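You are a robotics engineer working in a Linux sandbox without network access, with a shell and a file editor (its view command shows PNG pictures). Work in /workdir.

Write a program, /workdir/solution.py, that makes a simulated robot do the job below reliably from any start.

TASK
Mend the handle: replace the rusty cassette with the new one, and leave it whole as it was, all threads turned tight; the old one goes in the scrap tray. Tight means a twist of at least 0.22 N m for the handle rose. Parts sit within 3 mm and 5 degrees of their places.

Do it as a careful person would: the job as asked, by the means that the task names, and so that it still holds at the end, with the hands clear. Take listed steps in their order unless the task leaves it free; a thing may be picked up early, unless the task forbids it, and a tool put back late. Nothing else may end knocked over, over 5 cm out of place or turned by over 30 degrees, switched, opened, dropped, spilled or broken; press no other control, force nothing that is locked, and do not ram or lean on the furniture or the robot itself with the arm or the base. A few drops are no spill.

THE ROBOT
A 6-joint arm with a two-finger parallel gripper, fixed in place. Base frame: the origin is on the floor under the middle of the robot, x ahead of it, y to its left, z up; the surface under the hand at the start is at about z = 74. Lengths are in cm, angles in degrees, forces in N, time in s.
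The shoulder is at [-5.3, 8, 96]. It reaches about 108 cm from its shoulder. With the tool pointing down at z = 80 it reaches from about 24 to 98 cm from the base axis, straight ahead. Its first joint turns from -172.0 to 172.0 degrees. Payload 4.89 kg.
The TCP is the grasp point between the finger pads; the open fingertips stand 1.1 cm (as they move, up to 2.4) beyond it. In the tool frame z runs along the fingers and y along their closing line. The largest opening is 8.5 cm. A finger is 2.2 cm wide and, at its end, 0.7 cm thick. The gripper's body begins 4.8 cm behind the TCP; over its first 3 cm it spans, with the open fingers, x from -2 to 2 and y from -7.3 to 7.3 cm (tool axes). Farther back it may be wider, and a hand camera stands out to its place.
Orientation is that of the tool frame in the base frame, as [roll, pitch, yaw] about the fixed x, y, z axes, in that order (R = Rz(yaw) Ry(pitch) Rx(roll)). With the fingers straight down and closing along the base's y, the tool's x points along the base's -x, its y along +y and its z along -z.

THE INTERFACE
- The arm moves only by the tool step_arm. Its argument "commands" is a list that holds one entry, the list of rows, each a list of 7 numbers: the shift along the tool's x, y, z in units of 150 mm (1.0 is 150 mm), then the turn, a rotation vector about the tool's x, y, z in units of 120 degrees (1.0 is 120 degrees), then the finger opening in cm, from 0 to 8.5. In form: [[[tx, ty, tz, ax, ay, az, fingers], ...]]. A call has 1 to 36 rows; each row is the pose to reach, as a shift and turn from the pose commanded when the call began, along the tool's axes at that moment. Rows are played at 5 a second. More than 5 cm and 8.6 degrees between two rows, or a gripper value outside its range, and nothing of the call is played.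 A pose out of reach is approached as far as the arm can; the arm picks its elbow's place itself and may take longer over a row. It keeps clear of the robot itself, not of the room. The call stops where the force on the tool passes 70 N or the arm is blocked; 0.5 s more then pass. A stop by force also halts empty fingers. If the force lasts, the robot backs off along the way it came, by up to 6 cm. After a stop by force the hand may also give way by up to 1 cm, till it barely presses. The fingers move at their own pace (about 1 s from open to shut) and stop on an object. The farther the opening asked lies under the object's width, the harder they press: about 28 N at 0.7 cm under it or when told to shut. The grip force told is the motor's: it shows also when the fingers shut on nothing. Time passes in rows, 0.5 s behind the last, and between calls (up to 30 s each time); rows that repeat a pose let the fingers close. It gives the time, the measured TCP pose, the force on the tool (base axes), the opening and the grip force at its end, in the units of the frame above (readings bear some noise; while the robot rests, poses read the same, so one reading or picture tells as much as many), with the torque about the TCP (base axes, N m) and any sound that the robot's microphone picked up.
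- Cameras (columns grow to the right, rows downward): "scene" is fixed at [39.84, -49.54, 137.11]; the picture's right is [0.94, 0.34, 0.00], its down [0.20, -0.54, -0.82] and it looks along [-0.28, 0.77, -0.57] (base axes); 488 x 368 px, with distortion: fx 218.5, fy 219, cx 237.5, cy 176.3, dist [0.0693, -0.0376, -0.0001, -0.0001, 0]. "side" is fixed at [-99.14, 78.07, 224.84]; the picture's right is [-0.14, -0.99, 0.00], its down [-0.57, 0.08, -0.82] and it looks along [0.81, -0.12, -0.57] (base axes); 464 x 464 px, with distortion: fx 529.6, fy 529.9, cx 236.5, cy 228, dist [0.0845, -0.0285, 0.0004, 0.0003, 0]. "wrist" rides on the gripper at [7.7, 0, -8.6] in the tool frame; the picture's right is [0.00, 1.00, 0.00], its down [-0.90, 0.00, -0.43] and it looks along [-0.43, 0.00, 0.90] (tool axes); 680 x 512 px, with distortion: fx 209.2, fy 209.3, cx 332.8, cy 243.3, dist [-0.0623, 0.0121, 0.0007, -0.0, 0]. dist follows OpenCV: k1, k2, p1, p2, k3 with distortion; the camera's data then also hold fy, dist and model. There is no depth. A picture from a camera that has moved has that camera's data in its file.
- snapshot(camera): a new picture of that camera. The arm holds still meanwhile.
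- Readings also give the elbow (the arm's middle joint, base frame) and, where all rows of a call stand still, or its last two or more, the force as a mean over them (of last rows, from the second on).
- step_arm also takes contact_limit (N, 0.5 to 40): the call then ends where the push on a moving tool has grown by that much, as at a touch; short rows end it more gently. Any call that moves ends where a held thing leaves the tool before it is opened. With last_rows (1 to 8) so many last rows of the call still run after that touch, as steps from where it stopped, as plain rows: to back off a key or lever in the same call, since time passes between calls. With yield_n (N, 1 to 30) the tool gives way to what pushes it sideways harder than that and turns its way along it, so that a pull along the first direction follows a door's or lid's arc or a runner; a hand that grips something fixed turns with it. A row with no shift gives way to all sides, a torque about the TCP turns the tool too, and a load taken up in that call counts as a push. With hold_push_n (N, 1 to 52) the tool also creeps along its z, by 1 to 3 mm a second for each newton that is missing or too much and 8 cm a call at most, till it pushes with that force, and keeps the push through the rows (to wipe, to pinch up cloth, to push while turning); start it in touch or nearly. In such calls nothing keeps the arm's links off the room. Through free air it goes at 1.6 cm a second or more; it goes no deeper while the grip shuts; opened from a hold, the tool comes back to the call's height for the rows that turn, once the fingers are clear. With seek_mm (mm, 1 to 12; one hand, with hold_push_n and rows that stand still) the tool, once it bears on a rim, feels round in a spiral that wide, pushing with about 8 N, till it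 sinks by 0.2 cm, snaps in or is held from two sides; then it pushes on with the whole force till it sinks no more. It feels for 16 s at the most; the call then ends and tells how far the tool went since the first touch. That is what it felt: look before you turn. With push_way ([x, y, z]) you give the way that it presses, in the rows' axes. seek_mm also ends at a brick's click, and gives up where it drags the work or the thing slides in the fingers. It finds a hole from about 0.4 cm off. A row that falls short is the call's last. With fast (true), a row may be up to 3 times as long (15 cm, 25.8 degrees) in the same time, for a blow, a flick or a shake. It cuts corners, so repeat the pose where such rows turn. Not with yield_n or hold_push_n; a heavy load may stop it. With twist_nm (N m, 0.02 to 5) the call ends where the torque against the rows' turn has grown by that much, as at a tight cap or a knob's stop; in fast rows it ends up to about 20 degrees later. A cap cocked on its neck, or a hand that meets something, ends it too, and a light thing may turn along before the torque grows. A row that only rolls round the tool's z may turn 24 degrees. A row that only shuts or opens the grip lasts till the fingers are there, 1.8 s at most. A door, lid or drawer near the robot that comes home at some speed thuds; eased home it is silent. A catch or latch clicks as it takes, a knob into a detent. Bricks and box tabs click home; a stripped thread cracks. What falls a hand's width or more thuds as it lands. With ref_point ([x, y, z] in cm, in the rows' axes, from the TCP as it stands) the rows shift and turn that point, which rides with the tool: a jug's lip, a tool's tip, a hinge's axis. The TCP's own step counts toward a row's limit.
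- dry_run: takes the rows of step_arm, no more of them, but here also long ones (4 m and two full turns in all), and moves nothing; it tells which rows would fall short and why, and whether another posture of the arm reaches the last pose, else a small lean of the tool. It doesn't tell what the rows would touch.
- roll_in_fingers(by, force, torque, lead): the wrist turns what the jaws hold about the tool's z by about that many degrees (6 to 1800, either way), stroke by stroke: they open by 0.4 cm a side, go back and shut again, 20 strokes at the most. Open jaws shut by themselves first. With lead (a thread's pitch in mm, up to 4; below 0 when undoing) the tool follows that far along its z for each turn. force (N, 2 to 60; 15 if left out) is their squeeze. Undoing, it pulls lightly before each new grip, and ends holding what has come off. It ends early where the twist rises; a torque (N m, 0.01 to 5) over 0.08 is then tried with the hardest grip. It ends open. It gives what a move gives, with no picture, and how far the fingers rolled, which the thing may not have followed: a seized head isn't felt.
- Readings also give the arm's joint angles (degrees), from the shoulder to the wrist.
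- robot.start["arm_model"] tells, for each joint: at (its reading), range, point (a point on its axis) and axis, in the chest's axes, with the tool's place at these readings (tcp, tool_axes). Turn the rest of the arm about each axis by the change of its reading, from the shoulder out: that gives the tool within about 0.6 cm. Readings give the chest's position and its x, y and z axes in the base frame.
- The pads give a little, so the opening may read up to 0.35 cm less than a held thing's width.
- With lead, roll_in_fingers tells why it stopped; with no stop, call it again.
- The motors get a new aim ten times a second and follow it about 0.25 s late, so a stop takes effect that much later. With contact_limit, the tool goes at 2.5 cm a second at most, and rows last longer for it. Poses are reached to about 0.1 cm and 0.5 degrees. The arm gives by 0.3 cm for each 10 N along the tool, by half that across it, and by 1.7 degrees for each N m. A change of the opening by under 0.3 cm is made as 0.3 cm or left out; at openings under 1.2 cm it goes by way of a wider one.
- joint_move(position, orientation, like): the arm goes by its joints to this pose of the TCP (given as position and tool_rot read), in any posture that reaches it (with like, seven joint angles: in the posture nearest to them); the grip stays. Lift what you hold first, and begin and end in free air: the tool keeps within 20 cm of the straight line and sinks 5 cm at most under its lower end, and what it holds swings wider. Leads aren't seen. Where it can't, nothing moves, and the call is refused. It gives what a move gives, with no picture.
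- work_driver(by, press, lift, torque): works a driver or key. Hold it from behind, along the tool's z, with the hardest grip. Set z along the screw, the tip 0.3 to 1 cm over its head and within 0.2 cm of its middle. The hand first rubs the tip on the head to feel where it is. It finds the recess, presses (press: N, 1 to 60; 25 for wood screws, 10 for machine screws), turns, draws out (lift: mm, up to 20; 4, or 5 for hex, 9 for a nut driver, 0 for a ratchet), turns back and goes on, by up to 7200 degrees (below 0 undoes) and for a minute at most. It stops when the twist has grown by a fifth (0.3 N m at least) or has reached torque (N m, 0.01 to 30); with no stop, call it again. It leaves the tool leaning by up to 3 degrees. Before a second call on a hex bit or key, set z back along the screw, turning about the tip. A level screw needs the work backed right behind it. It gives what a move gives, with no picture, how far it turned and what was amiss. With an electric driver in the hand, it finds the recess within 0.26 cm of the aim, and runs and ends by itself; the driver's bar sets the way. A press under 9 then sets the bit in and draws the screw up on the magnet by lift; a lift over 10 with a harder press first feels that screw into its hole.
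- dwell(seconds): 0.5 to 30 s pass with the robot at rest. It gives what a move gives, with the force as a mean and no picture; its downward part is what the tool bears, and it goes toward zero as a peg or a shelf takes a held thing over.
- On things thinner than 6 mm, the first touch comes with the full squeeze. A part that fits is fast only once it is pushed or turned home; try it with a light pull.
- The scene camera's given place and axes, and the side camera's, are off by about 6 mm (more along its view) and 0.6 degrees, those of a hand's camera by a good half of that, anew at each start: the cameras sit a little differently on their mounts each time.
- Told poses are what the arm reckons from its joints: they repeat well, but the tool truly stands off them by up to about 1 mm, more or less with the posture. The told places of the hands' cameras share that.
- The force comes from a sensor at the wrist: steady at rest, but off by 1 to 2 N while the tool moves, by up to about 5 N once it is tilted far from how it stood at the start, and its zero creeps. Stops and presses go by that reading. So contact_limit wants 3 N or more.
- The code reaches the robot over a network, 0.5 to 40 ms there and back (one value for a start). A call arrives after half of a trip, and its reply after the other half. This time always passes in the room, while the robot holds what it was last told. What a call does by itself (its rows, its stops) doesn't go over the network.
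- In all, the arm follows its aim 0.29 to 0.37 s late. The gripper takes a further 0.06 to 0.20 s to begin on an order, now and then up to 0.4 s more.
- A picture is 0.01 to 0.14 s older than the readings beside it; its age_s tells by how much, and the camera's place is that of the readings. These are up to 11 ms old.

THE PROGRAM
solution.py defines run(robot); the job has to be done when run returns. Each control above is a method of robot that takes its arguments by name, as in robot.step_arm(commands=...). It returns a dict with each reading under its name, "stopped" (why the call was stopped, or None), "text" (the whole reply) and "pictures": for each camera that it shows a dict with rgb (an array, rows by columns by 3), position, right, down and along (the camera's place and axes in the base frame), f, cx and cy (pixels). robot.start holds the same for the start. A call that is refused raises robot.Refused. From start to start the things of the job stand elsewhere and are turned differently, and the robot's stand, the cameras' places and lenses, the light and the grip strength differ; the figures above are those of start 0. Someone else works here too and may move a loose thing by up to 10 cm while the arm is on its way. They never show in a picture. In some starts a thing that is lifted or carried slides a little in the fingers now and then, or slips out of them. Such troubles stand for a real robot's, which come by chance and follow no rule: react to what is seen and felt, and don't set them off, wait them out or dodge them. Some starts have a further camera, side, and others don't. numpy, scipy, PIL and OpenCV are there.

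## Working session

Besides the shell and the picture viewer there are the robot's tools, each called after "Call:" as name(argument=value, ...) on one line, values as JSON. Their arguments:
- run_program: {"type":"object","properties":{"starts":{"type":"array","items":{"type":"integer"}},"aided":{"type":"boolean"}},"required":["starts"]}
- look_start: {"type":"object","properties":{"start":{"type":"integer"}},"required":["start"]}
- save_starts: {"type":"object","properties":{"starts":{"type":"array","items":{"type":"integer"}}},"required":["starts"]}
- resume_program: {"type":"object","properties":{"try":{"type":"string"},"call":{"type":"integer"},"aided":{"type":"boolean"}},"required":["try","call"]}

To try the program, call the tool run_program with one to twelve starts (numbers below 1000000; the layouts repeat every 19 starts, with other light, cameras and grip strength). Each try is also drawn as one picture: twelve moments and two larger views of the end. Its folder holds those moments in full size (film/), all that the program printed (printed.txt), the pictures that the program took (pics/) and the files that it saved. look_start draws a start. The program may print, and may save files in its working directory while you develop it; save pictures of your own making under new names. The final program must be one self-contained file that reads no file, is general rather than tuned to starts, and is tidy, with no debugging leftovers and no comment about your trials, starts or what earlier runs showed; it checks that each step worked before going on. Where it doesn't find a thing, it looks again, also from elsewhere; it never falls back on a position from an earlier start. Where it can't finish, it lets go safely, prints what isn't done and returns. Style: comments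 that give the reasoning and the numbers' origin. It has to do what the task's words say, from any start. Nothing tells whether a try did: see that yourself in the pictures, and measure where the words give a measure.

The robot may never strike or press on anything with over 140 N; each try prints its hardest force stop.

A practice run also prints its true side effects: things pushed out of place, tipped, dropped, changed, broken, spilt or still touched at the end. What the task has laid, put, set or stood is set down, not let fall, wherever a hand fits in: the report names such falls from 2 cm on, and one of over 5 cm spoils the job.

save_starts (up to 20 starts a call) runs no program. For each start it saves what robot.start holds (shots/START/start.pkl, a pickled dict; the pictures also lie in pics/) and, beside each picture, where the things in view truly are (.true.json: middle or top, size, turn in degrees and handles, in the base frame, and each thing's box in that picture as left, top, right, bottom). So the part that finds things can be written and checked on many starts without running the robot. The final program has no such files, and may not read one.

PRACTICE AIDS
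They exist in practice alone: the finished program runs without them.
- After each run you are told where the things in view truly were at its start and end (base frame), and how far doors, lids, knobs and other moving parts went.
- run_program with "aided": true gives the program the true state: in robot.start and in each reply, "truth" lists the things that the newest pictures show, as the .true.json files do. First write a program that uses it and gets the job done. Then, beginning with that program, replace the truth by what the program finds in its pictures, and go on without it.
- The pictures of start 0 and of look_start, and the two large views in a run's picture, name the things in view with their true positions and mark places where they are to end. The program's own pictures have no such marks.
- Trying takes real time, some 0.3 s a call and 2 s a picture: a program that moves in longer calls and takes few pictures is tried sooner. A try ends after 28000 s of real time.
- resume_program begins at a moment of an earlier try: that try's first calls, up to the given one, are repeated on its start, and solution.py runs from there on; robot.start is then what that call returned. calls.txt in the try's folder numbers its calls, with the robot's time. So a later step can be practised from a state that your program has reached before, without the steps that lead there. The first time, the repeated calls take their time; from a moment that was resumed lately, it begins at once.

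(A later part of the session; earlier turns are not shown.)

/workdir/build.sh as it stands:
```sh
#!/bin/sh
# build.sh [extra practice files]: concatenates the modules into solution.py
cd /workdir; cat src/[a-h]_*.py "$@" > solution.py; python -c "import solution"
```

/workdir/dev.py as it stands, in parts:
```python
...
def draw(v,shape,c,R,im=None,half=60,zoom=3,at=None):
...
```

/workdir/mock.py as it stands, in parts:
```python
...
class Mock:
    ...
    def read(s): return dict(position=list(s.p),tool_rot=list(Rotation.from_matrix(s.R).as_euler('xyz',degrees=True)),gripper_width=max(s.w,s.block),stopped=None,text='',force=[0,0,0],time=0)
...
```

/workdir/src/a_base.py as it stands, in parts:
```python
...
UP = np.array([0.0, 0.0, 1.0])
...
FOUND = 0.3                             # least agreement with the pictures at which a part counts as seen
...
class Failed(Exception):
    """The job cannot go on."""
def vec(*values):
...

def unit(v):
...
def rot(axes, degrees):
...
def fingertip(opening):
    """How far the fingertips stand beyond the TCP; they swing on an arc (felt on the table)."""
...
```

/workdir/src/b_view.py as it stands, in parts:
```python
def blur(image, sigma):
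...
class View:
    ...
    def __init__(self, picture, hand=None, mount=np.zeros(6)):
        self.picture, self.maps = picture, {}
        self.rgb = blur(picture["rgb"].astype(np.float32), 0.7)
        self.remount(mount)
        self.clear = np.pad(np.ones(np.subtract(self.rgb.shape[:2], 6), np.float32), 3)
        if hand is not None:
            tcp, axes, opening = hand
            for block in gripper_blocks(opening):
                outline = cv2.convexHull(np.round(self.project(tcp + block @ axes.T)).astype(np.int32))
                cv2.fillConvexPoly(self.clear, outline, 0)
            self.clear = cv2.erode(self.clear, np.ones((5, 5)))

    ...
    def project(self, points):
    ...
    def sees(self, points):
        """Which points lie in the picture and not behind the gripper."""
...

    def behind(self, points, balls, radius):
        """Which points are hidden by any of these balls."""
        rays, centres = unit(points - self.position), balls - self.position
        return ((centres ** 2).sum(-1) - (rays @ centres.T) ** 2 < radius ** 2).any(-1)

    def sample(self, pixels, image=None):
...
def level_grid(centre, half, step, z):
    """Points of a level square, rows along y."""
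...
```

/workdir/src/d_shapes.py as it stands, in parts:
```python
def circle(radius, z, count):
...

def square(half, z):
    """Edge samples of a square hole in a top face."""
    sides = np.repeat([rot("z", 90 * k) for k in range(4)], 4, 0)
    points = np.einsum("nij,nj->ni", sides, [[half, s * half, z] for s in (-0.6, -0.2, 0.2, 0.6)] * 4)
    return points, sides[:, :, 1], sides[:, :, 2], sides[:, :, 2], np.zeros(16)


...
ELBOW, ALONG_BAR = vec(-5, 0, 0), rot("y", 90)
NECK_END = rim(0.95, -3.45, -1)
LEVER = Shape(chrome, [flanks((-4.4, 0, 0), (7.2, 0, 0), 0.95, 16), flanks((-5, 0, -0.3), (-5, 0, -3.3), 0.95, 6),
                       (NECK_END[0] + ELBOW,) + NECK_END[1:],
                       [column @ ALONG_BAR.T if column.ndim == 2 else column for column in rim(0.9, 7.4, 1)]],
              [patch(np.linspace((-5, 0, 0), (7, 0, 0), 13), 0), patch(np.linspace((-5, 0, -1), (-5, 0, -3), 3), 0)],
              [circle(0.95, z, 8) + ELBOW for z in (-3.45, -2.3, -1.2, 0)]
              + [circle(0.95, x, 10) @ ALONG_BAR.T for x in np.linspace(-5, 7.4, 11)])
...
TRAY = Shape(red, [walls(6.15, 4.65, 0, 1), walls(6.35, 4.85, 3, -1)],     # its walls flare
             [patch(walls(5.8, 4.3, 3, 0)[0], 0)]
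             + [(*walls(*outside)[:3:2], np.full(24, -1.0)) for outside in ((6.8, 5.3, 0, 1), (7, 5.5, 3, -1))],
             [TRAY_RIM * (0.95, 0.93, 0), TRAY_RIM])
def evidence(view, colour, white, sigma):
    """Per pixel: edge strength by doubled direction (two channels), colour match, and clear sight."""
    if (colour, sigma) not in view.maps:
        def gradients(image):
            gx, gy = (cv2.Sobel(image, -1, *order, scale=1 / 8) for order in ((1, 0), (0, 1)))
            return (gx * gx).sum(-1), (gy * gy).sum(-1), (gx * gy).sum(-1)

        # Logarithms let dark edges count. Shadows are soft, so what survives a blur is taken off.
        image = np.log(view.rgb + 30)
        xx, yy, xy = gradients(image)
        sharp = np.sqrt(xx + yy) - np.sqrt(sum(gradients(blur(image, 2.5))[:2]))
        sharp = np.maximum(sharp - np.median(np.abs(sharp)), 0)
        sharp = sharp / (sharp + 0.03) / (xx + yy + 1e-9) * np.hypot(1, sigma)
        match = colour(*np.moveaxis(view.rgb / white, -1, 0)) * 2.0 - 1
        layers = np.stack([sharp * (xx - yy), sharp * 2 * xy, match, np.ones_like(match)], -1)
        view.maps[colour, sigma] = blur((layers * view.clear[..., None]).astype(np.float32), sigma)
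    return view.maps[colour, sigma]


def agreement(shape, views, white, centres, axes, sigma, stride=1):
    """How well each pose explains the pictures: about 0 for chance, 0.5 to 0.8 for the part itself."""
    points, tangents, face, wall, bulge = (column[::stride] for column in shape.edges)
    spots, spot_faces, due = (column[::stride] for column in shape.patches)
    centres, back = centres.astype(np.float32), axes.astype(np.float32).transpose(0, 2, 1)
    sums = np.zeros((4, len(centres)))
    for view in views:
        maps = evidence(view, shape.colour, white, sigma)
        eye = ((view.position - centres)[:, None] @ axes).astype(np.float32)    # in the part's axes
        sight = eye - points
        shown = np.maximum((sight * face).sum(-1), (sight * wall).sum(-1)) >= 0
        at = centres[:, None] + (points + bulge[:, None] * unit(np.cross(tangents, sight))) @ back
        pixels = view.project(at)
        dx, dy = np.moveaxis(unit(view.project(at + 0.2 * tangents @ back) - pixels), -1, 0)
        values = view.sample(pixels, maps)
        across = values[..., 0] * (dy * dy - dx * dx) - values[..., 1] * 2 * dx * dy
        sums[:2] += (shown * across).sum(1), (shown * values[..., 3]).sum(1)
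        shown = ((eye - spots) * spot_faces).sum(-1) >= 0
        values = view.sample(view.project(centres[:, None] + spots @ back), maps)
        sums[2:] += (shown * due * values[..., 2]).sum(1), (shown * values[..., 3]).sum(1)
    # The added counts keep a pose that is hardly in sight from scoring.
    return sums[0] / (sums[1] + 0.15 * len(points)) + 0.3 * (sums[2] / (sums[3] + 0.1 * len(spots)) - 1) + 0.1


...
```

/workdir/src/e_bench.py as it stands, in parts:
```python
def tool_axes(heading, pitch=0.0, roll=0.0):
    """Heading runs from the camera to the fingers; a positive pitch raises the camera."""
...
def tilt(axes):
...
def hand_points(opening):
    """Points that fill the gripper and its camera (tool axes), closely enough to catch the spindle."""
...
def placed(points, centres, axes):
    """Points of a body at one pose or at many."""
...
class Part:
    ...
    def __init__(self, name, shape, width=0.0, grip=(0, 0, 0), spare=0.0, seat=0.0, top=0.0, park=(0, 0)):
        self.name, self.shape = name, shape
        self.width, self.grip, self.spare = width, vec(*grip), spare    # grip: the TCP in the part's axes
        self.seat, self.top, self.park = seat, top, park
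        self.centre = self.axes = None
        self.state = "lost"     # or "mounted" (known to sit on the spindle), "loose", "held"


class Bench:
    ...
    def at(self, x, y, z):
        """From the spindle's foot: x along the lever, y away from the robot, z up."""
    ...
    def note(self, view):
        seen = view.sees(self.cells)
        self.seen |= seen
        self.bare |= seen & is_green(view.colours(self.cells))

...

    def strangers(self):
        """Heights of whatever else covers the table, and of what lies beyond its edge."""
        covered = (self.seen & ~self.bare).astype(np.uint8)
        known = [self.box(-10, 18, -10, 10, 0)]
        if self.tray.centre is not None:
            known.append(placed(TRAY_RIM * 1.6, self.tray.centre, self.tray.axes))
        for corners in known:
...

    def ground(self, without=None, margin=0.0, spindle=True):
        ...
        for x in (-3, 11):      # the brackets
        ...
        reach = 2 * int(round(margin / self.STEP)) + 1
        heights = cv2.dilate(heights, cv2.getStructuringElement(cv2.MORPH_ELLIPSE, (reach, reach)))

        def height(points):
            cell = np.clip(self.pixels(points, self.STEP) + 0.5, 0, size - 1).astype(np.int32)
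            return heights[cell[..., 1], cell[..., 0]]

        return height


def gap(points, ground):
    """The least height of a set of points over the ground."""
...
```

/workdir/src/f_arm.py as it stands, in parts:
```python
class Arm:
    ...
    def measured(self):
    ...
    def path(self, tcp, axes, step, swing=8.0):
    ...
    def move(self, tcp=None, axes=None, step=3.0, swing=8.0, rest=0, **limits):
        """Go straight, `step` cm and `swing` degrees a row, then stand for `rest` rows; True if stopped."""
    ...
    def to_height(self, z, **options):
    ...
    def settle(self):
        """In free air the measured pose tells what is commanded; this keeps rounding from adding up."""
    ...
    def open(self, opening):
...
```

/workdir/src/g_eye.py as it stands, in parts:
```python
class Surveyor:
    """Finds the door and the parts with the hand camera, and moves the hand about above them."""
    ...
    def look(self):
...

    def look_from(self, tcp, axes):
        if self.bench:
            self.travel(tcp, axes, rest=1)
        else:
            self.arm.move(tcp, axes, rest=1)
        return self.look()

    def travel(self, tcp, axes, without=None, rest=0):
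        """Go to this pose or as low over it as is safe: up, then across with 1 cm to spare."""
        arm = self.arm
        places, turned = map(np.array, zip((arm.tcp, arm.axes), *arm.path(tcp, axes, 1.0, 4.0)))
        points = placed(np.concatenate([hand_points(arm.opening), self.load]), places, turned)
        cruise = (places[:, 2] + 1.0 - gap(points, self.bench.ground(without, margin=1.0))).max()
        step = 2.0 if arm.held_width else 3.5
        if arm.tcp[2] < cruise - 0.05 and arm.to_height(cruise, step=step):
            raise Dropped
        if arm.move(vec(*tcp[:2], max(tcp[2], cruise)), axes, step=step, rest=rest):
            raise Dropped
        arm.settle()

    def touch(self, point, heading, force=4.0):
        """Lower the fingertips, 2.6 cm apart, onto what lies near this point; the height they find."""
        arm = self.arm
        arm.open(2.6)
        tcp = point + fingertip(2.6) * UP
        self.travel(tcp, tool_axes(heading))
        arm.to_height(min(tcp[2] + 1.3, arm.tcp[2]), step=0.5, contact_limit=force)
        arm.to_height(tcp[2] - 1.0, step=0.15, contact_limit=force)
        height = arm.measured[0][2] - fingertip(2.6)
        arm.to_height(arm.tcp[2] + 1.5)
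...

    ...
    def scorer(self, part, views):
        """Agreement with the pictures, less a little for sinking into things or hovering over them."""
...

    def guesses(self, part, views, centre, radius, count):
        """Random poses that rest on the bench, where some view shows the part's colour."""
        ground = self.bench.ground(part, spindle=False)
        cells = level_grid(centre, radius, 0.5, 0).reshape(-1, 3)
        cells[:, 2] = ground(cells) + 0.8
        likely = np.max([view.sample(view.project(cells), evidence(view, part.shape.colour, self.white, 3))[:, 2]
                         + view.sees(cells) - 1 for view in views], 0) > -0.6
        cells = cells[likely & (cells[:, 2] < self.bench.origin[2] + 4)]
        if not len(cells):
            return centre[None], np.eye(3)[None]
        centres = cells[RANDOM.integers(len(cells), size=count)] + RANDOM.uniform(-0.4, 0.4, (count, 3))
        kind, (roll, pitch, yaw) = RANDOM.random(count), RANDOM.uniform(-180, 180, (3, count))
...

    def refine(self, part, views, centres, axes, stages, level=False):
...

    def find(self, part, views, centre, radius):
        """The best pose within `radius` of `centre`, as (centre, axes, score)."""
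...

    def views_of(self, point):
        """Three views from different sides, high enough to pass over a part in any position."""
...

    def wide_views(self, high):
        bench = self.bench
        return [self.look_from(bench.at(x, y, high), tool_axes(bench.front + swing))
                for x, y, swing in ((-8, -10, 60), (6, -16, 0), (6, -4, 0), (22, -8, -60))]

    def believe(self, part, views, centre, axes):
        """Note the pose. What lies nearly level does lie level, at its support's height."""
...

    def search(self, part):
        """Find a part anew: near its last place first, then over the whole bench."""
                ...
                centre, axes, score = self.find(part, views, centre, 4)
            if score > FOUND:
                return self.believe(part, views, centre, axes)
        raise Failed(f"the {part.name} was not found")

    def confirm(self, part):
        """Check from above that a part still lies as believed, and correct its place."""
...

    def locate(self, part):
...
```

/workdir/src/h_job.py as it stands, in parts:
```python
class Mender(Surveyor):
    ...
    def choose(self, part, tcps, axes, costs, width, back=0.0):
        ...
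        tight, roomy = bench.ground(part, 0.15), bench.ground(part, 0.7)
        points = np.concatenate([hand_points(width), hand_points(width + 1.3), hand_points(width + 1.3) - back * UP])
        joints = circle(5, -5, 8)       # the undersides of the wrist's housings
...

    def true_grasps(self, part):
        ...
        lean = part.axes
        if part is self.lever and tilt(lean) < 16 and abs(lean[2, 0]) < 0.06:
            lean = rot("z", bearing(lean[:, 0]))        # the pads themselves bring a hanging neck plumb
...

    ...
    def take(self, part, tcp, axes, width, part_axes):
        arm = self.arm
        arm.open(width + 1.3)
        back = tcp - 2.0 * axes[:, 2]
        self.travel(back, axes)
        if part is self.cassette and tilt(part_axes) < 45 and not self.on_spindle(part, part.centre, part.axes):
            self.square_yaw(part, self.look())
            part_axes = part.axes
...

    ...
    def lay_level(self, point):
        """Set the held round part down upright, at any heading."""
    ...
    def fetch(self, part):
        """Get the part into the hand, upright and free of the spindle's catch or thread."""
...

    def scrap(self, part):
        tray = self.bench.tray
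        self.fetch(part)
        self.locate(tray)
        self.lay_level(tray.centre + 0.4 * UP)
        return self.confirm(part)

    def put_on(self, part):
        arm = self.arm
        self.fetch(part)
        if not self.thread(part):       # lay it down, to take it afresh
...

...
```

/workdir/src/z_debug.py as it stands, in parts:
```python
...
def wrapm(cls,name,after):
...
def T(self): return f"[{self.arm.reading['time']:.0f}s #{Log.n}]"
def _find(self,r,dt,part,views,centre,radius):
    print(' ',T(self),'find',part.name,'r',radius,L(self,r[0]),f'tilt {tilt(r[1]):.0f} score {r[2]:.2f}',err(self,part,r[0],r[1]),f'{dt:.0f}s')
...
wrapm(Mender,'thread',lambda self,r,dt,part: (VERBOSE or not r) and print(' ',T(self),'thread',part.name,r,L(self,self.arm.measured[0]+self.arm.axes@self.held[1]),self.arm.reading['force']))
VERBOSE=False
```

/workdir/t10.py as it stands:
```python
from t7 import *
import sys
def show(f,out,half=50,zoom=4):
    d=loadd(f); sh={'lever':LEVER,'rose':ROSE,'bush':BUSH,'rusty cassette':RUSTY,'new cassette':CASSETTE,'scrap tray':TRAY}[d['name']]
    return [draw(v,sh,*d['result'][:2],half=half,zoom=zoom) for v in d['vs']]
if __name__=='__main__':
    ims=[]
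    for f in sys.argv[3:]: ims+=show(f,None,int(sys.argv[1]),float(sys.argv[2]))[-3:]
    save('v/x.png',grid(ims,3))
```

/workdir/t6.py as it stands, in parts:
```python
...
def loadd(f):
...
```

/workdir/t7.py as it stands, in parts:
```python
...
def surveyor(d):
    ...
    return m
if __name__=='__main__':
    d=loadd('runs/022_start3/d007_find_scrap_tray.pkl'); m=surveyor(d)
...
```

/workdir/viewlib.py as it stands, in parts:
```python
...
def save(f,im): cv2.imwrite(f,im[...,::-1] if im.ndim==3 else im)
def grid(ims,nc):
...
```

View /workdir/v/x.png

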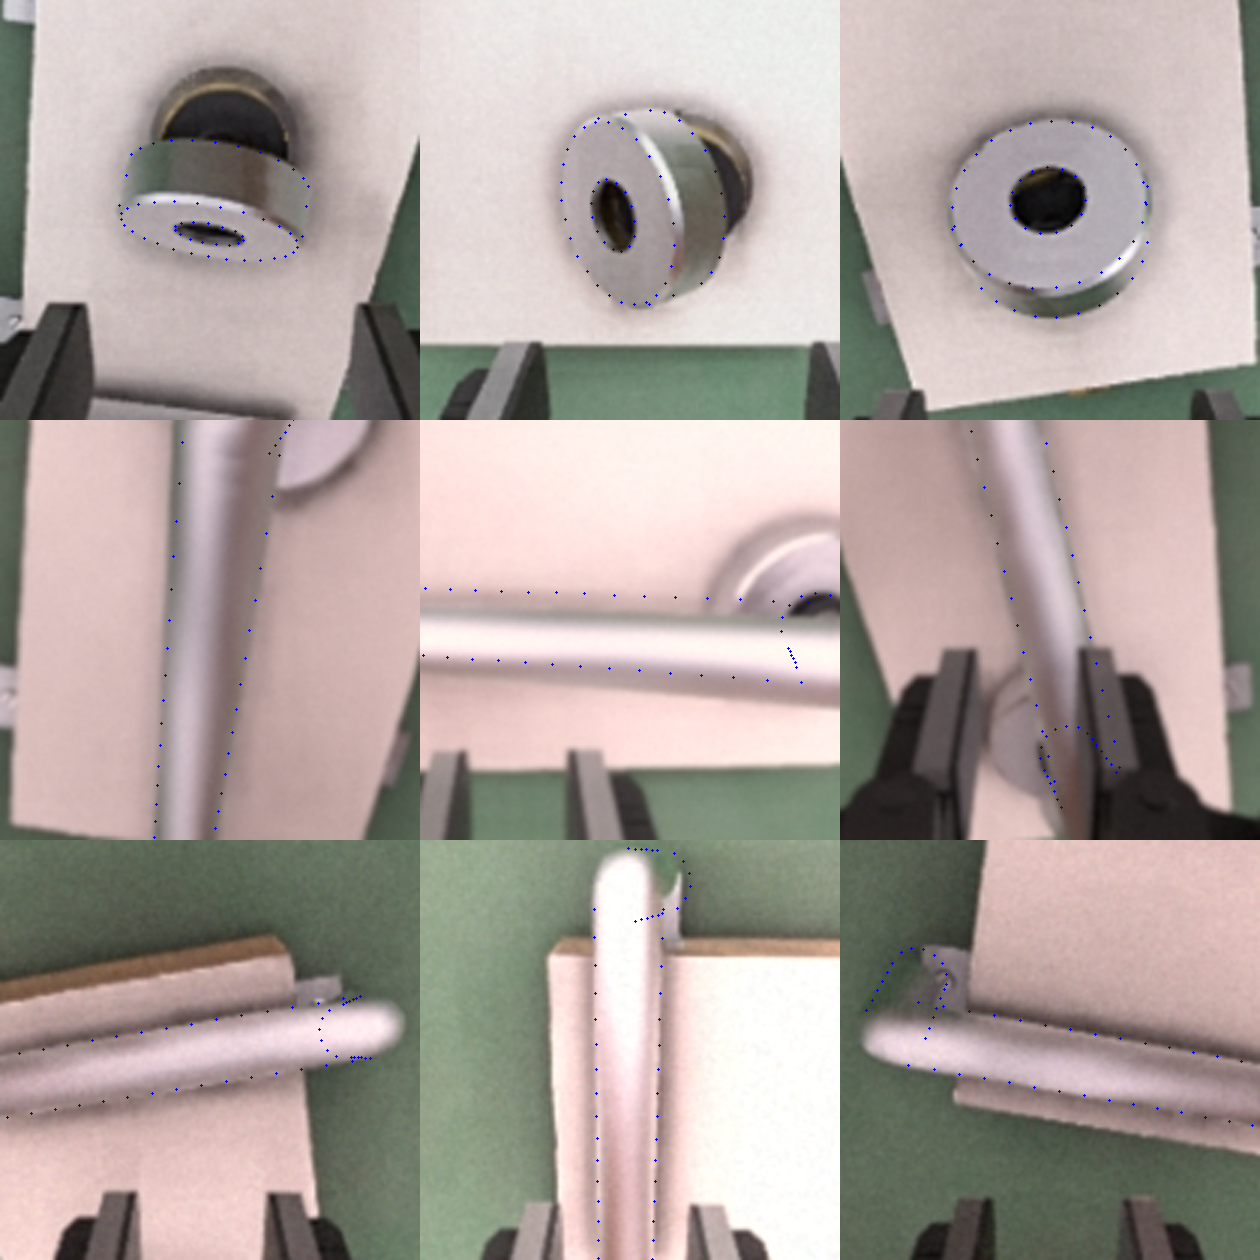

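```bash
cd /workdir && python - <<'E'
def sub(p,a,b,n=1):
    s=open(p).read(); assert s.count(a)>=1,(p,a); open(p,'w').write(s.replace(a,b))
# one evidence map per view
sub('src/b_view.py',"self.picture, self.maps = picture, {}","self.picture, self.maps, self.bench = picture, {}, None")
sub('src/d_shapes.py',"view.maps[colour, sigma] = blur((layers * view.clear[..., None]).astype(np.float32), sigma)",
 "view.maps = {(colour, sigma): blur((layers * view.clear[..., None]).astype(np.float32), sigma)}")
# door occlusion
sub('src/d_shapes.py',"""        pixels = view.project(at)
""","""        shown &= view.not_under_door(at)
        pixels = view.project(at)
""")
sub('src/d_shapes.py',"""        shown = ((eye - spots) * spot_faces).sum(-1) >= 0
        values = view.sample(view.project(centres[:, None] + spots @ back), maps)
""","""        at = centres[:, None] + spots @ back
        shown = (((eye - spots) * spot_faces).sum(-1) >= 0) & view.not_under_door(at)
        values = view.sample(view.project(at), maps)
""")
sub('src/b_view.py',"""    def behind(self""","""    def not_under_door(self, points):
        \"\"\"Which points are not hidden by the door's top, once that has been measured.\"\"\"
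        if self.bench is None:
            return True
        middle, axes = self.bench.at(4, 0, 0), self.bench.axes
        local, eye = (points - middle.astype(np.float32)) @ axes.astype(np.float32), (self.position - middle) @ axes
        share = eye[2] / np.maximum(eye[2] - local[..., 2], 1)
        x, y = (eye[k] + share * (local[..., k] - eye[k]) for k in (0, 1))
        return (local[..., 2] > -0.8) | (np.abs(x) > 10) | (np.abs(y) > 6)

    def behind(self""")
sub('src/e_bench.py',"""        seen = view.sees(self.cells)
""","""        view.bench, seen = self, view.sees(self.cells)
""")
# lever elbow outline
sub('src/d_shapes.py',"""def square(half""","""def ball(centre, radius, outward, facing):
    \"\"\"Edge samples of a ball's outline in these directions, as seen from the side that `facing` names.\"\"\"
    faces = np.tile(vec(*facing), (len(outward), 1))
    return np.tile(centre, (len(outward), 1)), np.cross(faces, outward), faces, faces, np.full(len(outward), radius)


def square(half""")
sub('src/d_shapes.py',"""                       (NECK_END[0] + ELBOW,) + NECK_END[1:],
""","""                       (NECK_END[0] + ELBOW,) + NECK_END[1:], ball(ELBOW, 0.95, circle(1, 0, 16)[5:11], (0, 0, 1)),
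                       *(ball(ELBOW, 0.95, circle(1, 0, 16)[4:8, (0, 2, 1)], (0, side, 0)) for side in (1, -1)),
""")
E
cat > t11.py <<'E'
from t10 import *
ims=[]
for f in ['runs/023_start14/d021_confirm_lever.pkl','runs/023_start6/d010_find_lever.pkl']:
    d=loadd(f); c,A=d['result'][:2]
    ims+=[draw(v,LEVER,c,A,half=40,zoom=5,at=c+A@ELBOW) for v in d['vs']]
    ims+=[draw(v,LEVER,c,A,half=40,zoom=5,at=c+A@vec(7,0,0)) for v in d['vs']]
save('v/x.png',grid(ims,3))
E
python t11.py
```

```text
(no output)
```

View /workdir/v/x.png

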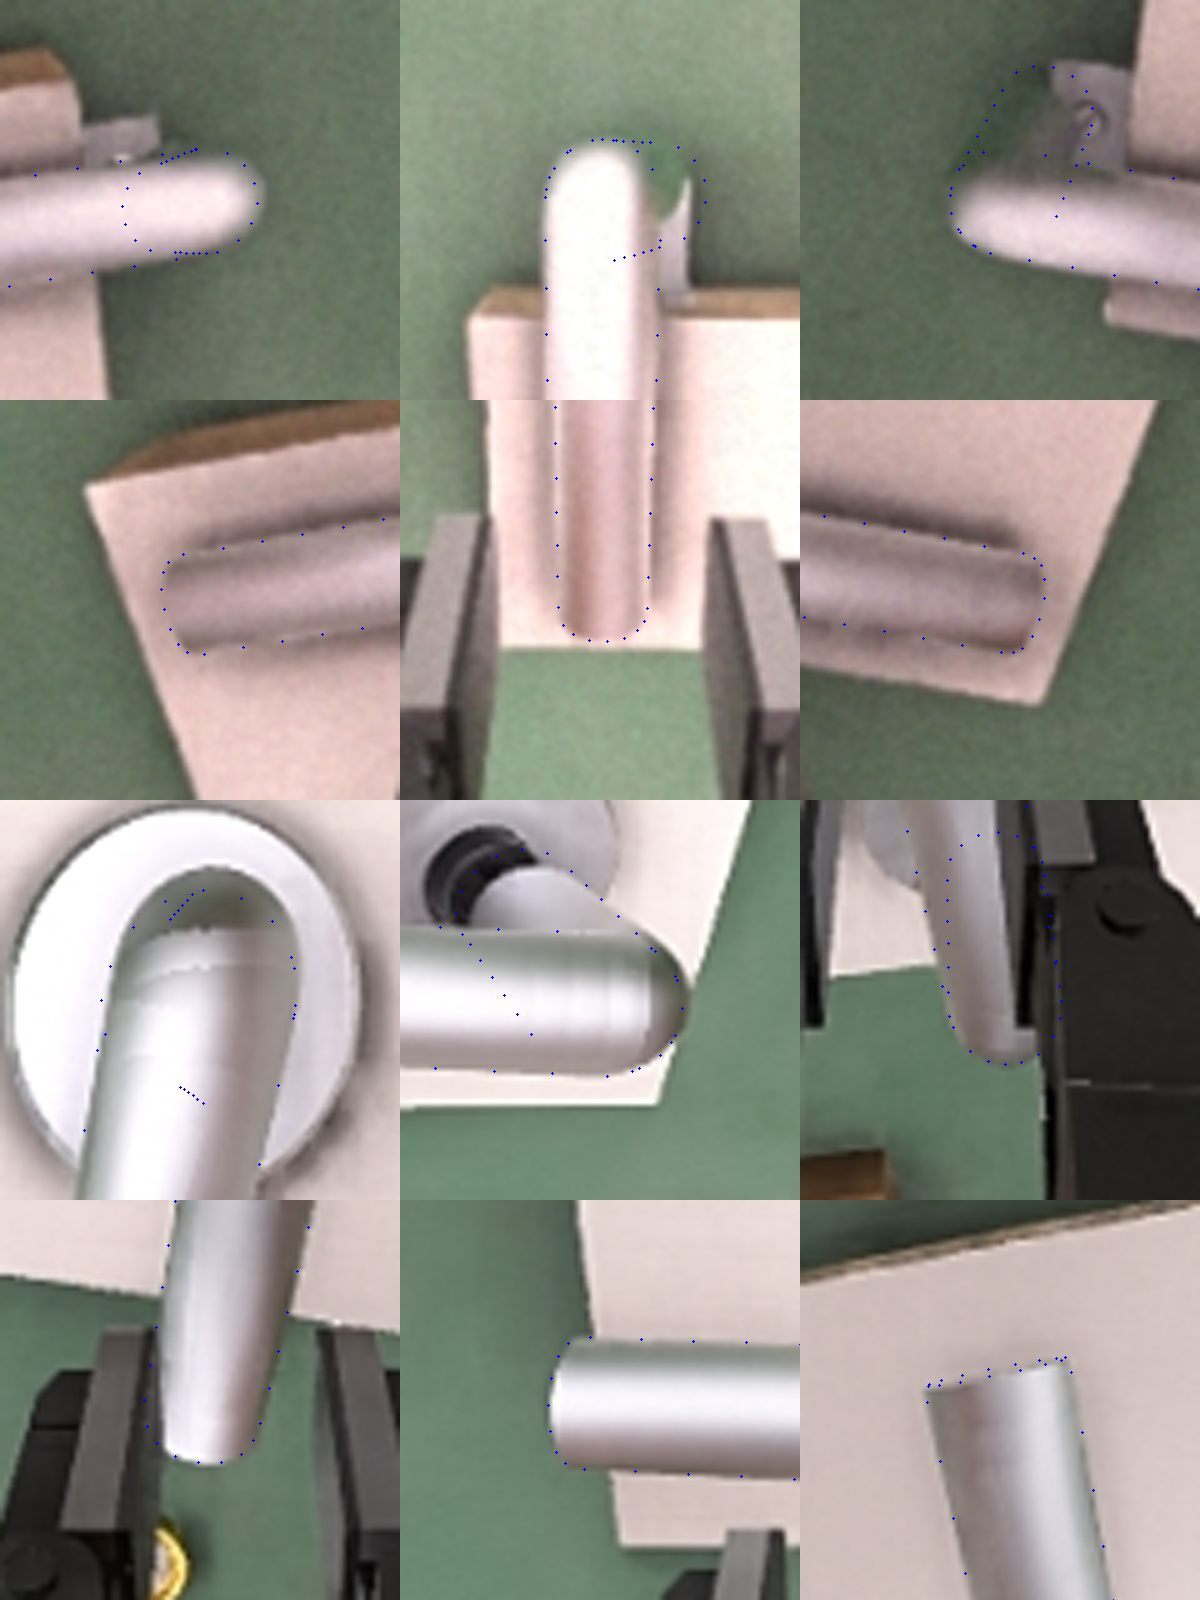

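```bash
cd /workdir && cat > ed.py <<'E'
def sub(p,a,b):
    p='/workdir/src/'+p; s=open(p).read(); assert s.count(a)==1,(p,s.count(a),a); open(p,'w').write(s.replace(a,b))
def between(p,a,b,new):
    p='/workdir/src/'+p; s=open(p).read(); i=s.index(a); j=s.index(b,i); open(p,'w').write(s[:i]+new+s[j:])
E
python - <<'E'
from ed import *
between('g_eye.py',"    def look_from(","    def touch(",'''    def look_from(self, tcp, axes):
        if not self.bench:
            self.arm.move(tcp, axes, rest=1)
            return self.look()
        # Empty fingers are spread, so as to hide less.
        self.travel(tcp, axes, rest=1, opening=None if self.arm.held_width else 8.5)
        return self.look()

    def travel(self, tcp, axes, rest=0, opening=None):
        """Go to this pose or as low over it as is safe: up, then across.

        A load is carried low and slowly, so that it neither falls far nor strikes hard if it slips.
        """
        arm = self.arm
        opening = opening or arm.opening
        ground = self.bench.ground(margin=1.0)
        body = np.concatenate([hand_points(arm.opening), hand_points(opening), self.load])
        spare, options = (1.2, {"step": 0.5, "contact_limit": 15}) if arm.held_width else (1.8, {"step": 3.0})
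        for extra in (0.0, 1.5, 3.0):       # where something is met, try again higher
            places, turned = map(np.array, zip((arm.tcp, arm.axes), *arm.path(tcp, axes, 1.0, 4.0)))
            cruise = (places[:, 2] + spare + extra - gap(placed(body, places, turned), ground)).max()
            if arm.tcp[2] < cruise - 0.05 and arm.to_height(cruise, **options):
                continue
            arm.opening = opening
            if not arm.move(vec(*tcp[:2], max(tcp[2], cruise)), axes, rest=rest, **options):
                return arm.settle()
        raise Dropped

''')
sub('g_eye.py',"""        arm.open(2.6)
        tcp = point + fingertip(2.6) * UP
        self.travel(tcp, tool_axes(heading))
""","""        tcp = point + fingertip(2.6) * UP
        self.travel(tcp, tool_axes(heading), opening=2.6)
        arm.open(2.6)
""")
sub('g_eye.py',"""    def guesses(self, part, views, centre, radius, count):
        \"\"\"Random poses that rest on the bench, where some view shows the part's colour.\"\"\"
        ground = self.bench.ground(part, spindle=False)
        cells = level_grid(centre, radius, 0.5, 0).reshape(-1, 3)
        cells[:, 2] = ground(cells) + 0.8
        likely = np.max([view.sample(view.project(cells), evidence(view, part.shape.colour, self.white, 3))[:, 2]
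                         + view.sees(cells) - 1 for view in views], 0) > -0.6
        cells = cells[likely & (cells[:, 2] < self.bench.origin[2] + 4)]
        if not len(cells):
            return centre[None], np.eye(3)[None]
""","""    def likely_cells(self, part, views, centre, radius, wrong):
        \"\"\"Places on the table or the door where some view shows the part's colour.\"\"\"
        cells = level_grid(centre, radius, 0.5, 0).reshape(-1, 3)
        cells[:, 2] = self.bench.ground(part, spindle=False)(cells) + 0.8
        likely = np.max([view.sample(view.project(cells), evidence(view, part.shape.colour, self.white, 4))[:, 2]
                         + view.sees(cells) - 1 for view in views], 0) > -0.7
        if part.shape is not TRAY:
            likely &= self.bench.lookup(self.bench.strangers(), cells) == 0
        for place in wrong:
            likely &= np.linalg.norm((cells - place)[:, :2], axis=-1) > 5
        return cells[likely] if likely.any() else centre[None]

    def guesses(self, part, cells, count):
        \"\"\"Random poses that rest on the bench at these places.\"\"\"
        ground = self.bench.ground(part, spindle=False)
""")
between('g_eye.py',"    def find(","    def views_of(",'''    def find(self, part, views, centre, radius, wrong=()):
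        """The best pose within `radius` of `centre` and away from `wrong` places, as (centre, axes, score)."""
        score, kept = self.scorer(part, views), []
        cells = self.likely_cells(part, views, centre, radius, wrong)
        for _ in range(20 if part.shape is LEVER else 5):
            centres, axes = self.guesses(part, cells, 10000)
            best = np.argsort(-score(centres, axes, 4))[:300]
            kept.append((centres[best], axes[best]))
        centres, axes = map(np.concatenate, zip(*kept))
        # One pose for each place and lean, lest the best guess crowd out the rest.
        order = np.argsort(-score(centres, axes, 4))
        oblong = part.shape in (LEVER, TRAY)
        keys = np.hstack([centres / 0.8, axes[:, :, 2] / 0.4, axes[:, :, 0] / 0.2 * oblong])[order]
        order = order[np.unique(np.round(keys), axis=0, return_index=True)[1]]
        return self.refine(part, views, centres[order], axes[order],
                           [(4, 0.6, 200, 3), (2, 0.3, 80, 3), (1, 0.15, 16, 4), (0.6, 0.06, 3, 6)])

''')
between('g_eye.py',"    def wide_views(","    def believe(",'''    def wide_views(self, high):
        """Views that cover the bench round the door, the strip behind it included."""
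        bench, stops = self.bench, ((-8, -10, 60), (0, 3, 90), (6, -16, 0), (22, -8, -60), (12, 3, -90))
        return [self.look_from(bench.at(x, y, high), tool_axes(bench.front + swing)) for x, y, swing in stops]

''')
between('g_eye.py',"    def search(","    def confirm(",'''    def hunches(self, part):
        """Places to look: where the part was last, then the likeliest ones on the whole bench."""
        wrong = []
        if part.centre is not None:
            yield part.centre
        for high in (12, 18):
            views = self.wide_views(high)
            for _ in range(3):
                wrong.append(self.find(part, views, self.bench.at(8, -3, 0), 38, wrong)[0])
                yield wrong[-1]

    def search(self, part):
        """Find a part anew; it counts as found only when seen from close by."""
        part.state = "lost"
        for hunch in self.hunches(part):
            views = self.views_of(hunch)
            centre, axes, score = self.find(part, views, hunch, 12)
            if score > FOUND / 2 and np.linalg.norm((centre - hunch)[:2]) > 5:
                views = self.views_of(centre)
                centre, axes, score = self.find(part, views, centre, 4)
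            if score > FOUND:
                return self.believe(part, views, centre, axes)
        raise Failed(f"the {part.name} was not found")

''')
sub('e_bench.py',"""        def height(points):
            cell = np.clip(self.pixels(points, self.STEP) + 0.5, 0, size - 1).astype(np.int32)
            return heights[cell[..., 1], cell[..., 0]]

        return height
""","""        return lambda points: self.lookup(heights, points)
""")
sub('e_bench.py',"""cv2.MORPH_ELLIPSE, (reach, reach)))

""","""cv2.MORPH_ELLIPSE, (reach, reach)))
""")
sub('e_bench.py',"""    def strangers(self):""","""    def lookup(self, chart, points):
        last = len(chart) - 1
        cell = np.clip(self.pixels(points, 2 * self.HALF / last) + 0.5, 0, last).astype(np.int32)
        return chart[cell[..., 1], cell[..., 0]]

    def strangers(self):""")
# grasping
sub('h_job.py',"""        arm.open(width + 1.3)
        back = tcp - 2.0 * axes[:, 2]
        self.travel(back, axes)
""","""        back = tcp - 2.0 * axes[:, 2]
        self.travel(back, axes, opening=width + part.play)
        arm.open(width + part.play)
""")
sub('h_job.py',"""points = np.concatenate([hand_points(width), hand_points(width + 1.3), hand_points(width + 1.3) - back * UP])""",
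"""spread = hand_points(width + part.play)
        points = np.concatenate([hand_points(width), spread, spread - back * UP])""")
sub('e_bench.py',"""        self.seat, self.top, self.park = seat, top, park
""","""        self.seat, self.top, self.park = seat, top, park
        self.play = 2.3 if shape is LEVER else 1.3      # how much wider than the part the fingers come down
""")
sub('h_job.py',"tilt(lean) < 16 and","tilt(lean) < 25 and")
between('h_job.py',"    def scrap(","    def put_on(",'''    def scrap(self, part):
        tray = self.bench.tray
        self.fetch(part)
        self.locate(tray)
        self.lay_level(tray.centre + 0.4 * UP)
        self.locate(tray)
        self.locate(part)
        return (np.abs((part.centre - tray.centre) @ tray.axes) < (5, 3.5, 1.5)).all()

''')
sub('h_job.py',"""            if score > FOUND:
                self.believe(part, views, centre, axes)
            else:
                self.search(part)
""","""            if score > FOUND + 0.12:        # from afar it takes more to be sure
                self.believe(part, views, centre, axes)
            else:
                self.search(part)
""")
sub('z_debug.py',"def _find(self,r,dt,part,views,centre,radius):","def _find(self,r,dt,part,views,centre,radius,wrong=()):")
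sub('z_debug.py',"VERBOSE=False","""def _play(self,r,dt,poses,**k):
    why=self.reading['stopped'] or ''
    if why and ('contact_limit' not in k or k['contact_limit']==15 and np.abs(poses[-1][0]-poses[0][0])[:2].max()>.1): print(f"   [{self.reading['time']:.0f}s] STOP",why[:110],k,self.reading['force'])
wrapm(Arm,'play',_play)
VERBOSE=False""")
E
cat > src/y_drops.py <<'E'

# ---------------- practice only: lets parts go on purpose while they are carried
class Drops:
    p=0.5; most=2; count={}; rng=np.random.default_rng()
_travel=Surveyor.travel
def _drop_travel(self,tcp,axes,**k):
    arm=self.arm
    if self.held and arm.held_width and Drops.rng.random()<Drops.p and Drops.count.get(self.held[0].name,0)<Drops.most:
        name=self.held[0].name; Drops.count[name]=Drops.count.get(name,0)+1
        poses=arm.path(tcp,axes,.3,2.)
        share=max(Drops.rng.uniform(-.3,1),0); p,A=poses[int(share*(len(poses)-1))]
        lean=Drops.rng.normal(size=2)*(14,4)
        _travel(self,vec(*p[:2],min(arm.tcp[2],tcp[2])),A@rot('yx',lean))
        print(f"  [{arm.reading['time']:.0f}s] TEST DROP",name,self.bench.axes.T@(arm.tcp-self.bench.origin),lean)
        arm.opening=arm.held_width+.6; arm.held_width=None
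        arm.move(arm.tcp+unit((tcp-arm.tcp)*(1,1,0))*1.5,step=.5)
        raise Dropped
    return _travel(self,tcp,axes,**k)
Surveyor.travel=_drop_travel
E
./build.sh src/y_drops.py src/z_debug.py; cat > t12.py <<'E'
from t7 import *
import sys,resource
def terr(m,part,t,c,A):
    c=c+A@{LEVER:vec(.75,0,-1.25),TRAY:vec(0,0,1.5)}.get(part.shape,0*UP)
    return f"err {m.bench.axes.T@(c-t['centre'])} tilt {tilt(A):.0f}/{t['tilt']}"
def redo(f,n=1):
    d=loadd(f); m=surveyor(d); p=m.P[d['name']]
    for v in d['vs']: v.bench=m.bench
    for i in range(n):
        t=time.time(); r=m.find(p,d['vs'],d['centre'],d['radius'])
        print(f[5:],d['radius'],f"was {d['result'][2]:.2f} now {r[2]:.2f}",m.bench.axes.T@(r[0]-m.bench.origin),d['truth'] and terr(m,p,d['truth'],*r[:2]),f'{time.time()-t:.0f}s')
if __name__=='__main__':
    for f in sys.argv[1:]: redo(f)
    print(resource.getrusage(resource.RUSAGE_SELF).ru_maxrss/1024)
E
python t12.py runs/023_start18/d0{07,25,32}_find* runs/023_start{2,2,2,6,16}/*find*
```

```text
023_start18/d007_find_new_cassette.pkl 38 was 0.34 now 0.45 [ 7.44  8.41 -3.97] err [ 0.    0.22 -0.04] tilt 6/0 6s
023_start18/d025_find_new_cassette.pkl 38 was 0.42 now 0.44 [ 1.39 13.33 -2.55] err [-6.05  5.14  1.38] tilt 135/0 7s
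023_start18/d032_find_new_cassette.pkl 38 was 0.39 now 0.57 [ 7.59  8.29 -4.08] err [ 0.16  0.11 -0.15] tilt 2/0 7s
023_start2/d010_find_lever.pkl 14 was 0.39 now 0.42 [ 5.83 -0.62  5.13] err [-0.14 -0.23 -0.23] tilt 20/28 11s
023_start2/d010_find_lever.pkl 14 was 0.39 now 0.42 [ 5.89 -0.65  5.2 ] err [-0.1  -0.25 -0.17] tilt 22/28 10s
023_start2/d010_find_lever.pkl 14 was 0.39 now 0.40 [ 5.95 -0.6   5.24] err [-0.07 -0.14 -0.13] tilt 23/28 11s
023_start6/d010_find_lever.pkl 14 was 0.58 now 0.57 [ 5.48 -0.24  6.36] err [ 0.12 -0.15  0.03] tilt 7/9 10s
023_start16/d021_find_rose.pkl 14 was 0.62 now 0.63 [ 1.19 -0.09  2.65] err [ 0.05 -0.1  -0.1 ] tilt 48/48 5s
023_start16/d024_find_rose.pkl 14 was 0.83 now 0.83 [  3.75 -18.1   -3.52] err [ 0.06 -0.16  0.03] tilt 3/0 5s
248.92578125
```

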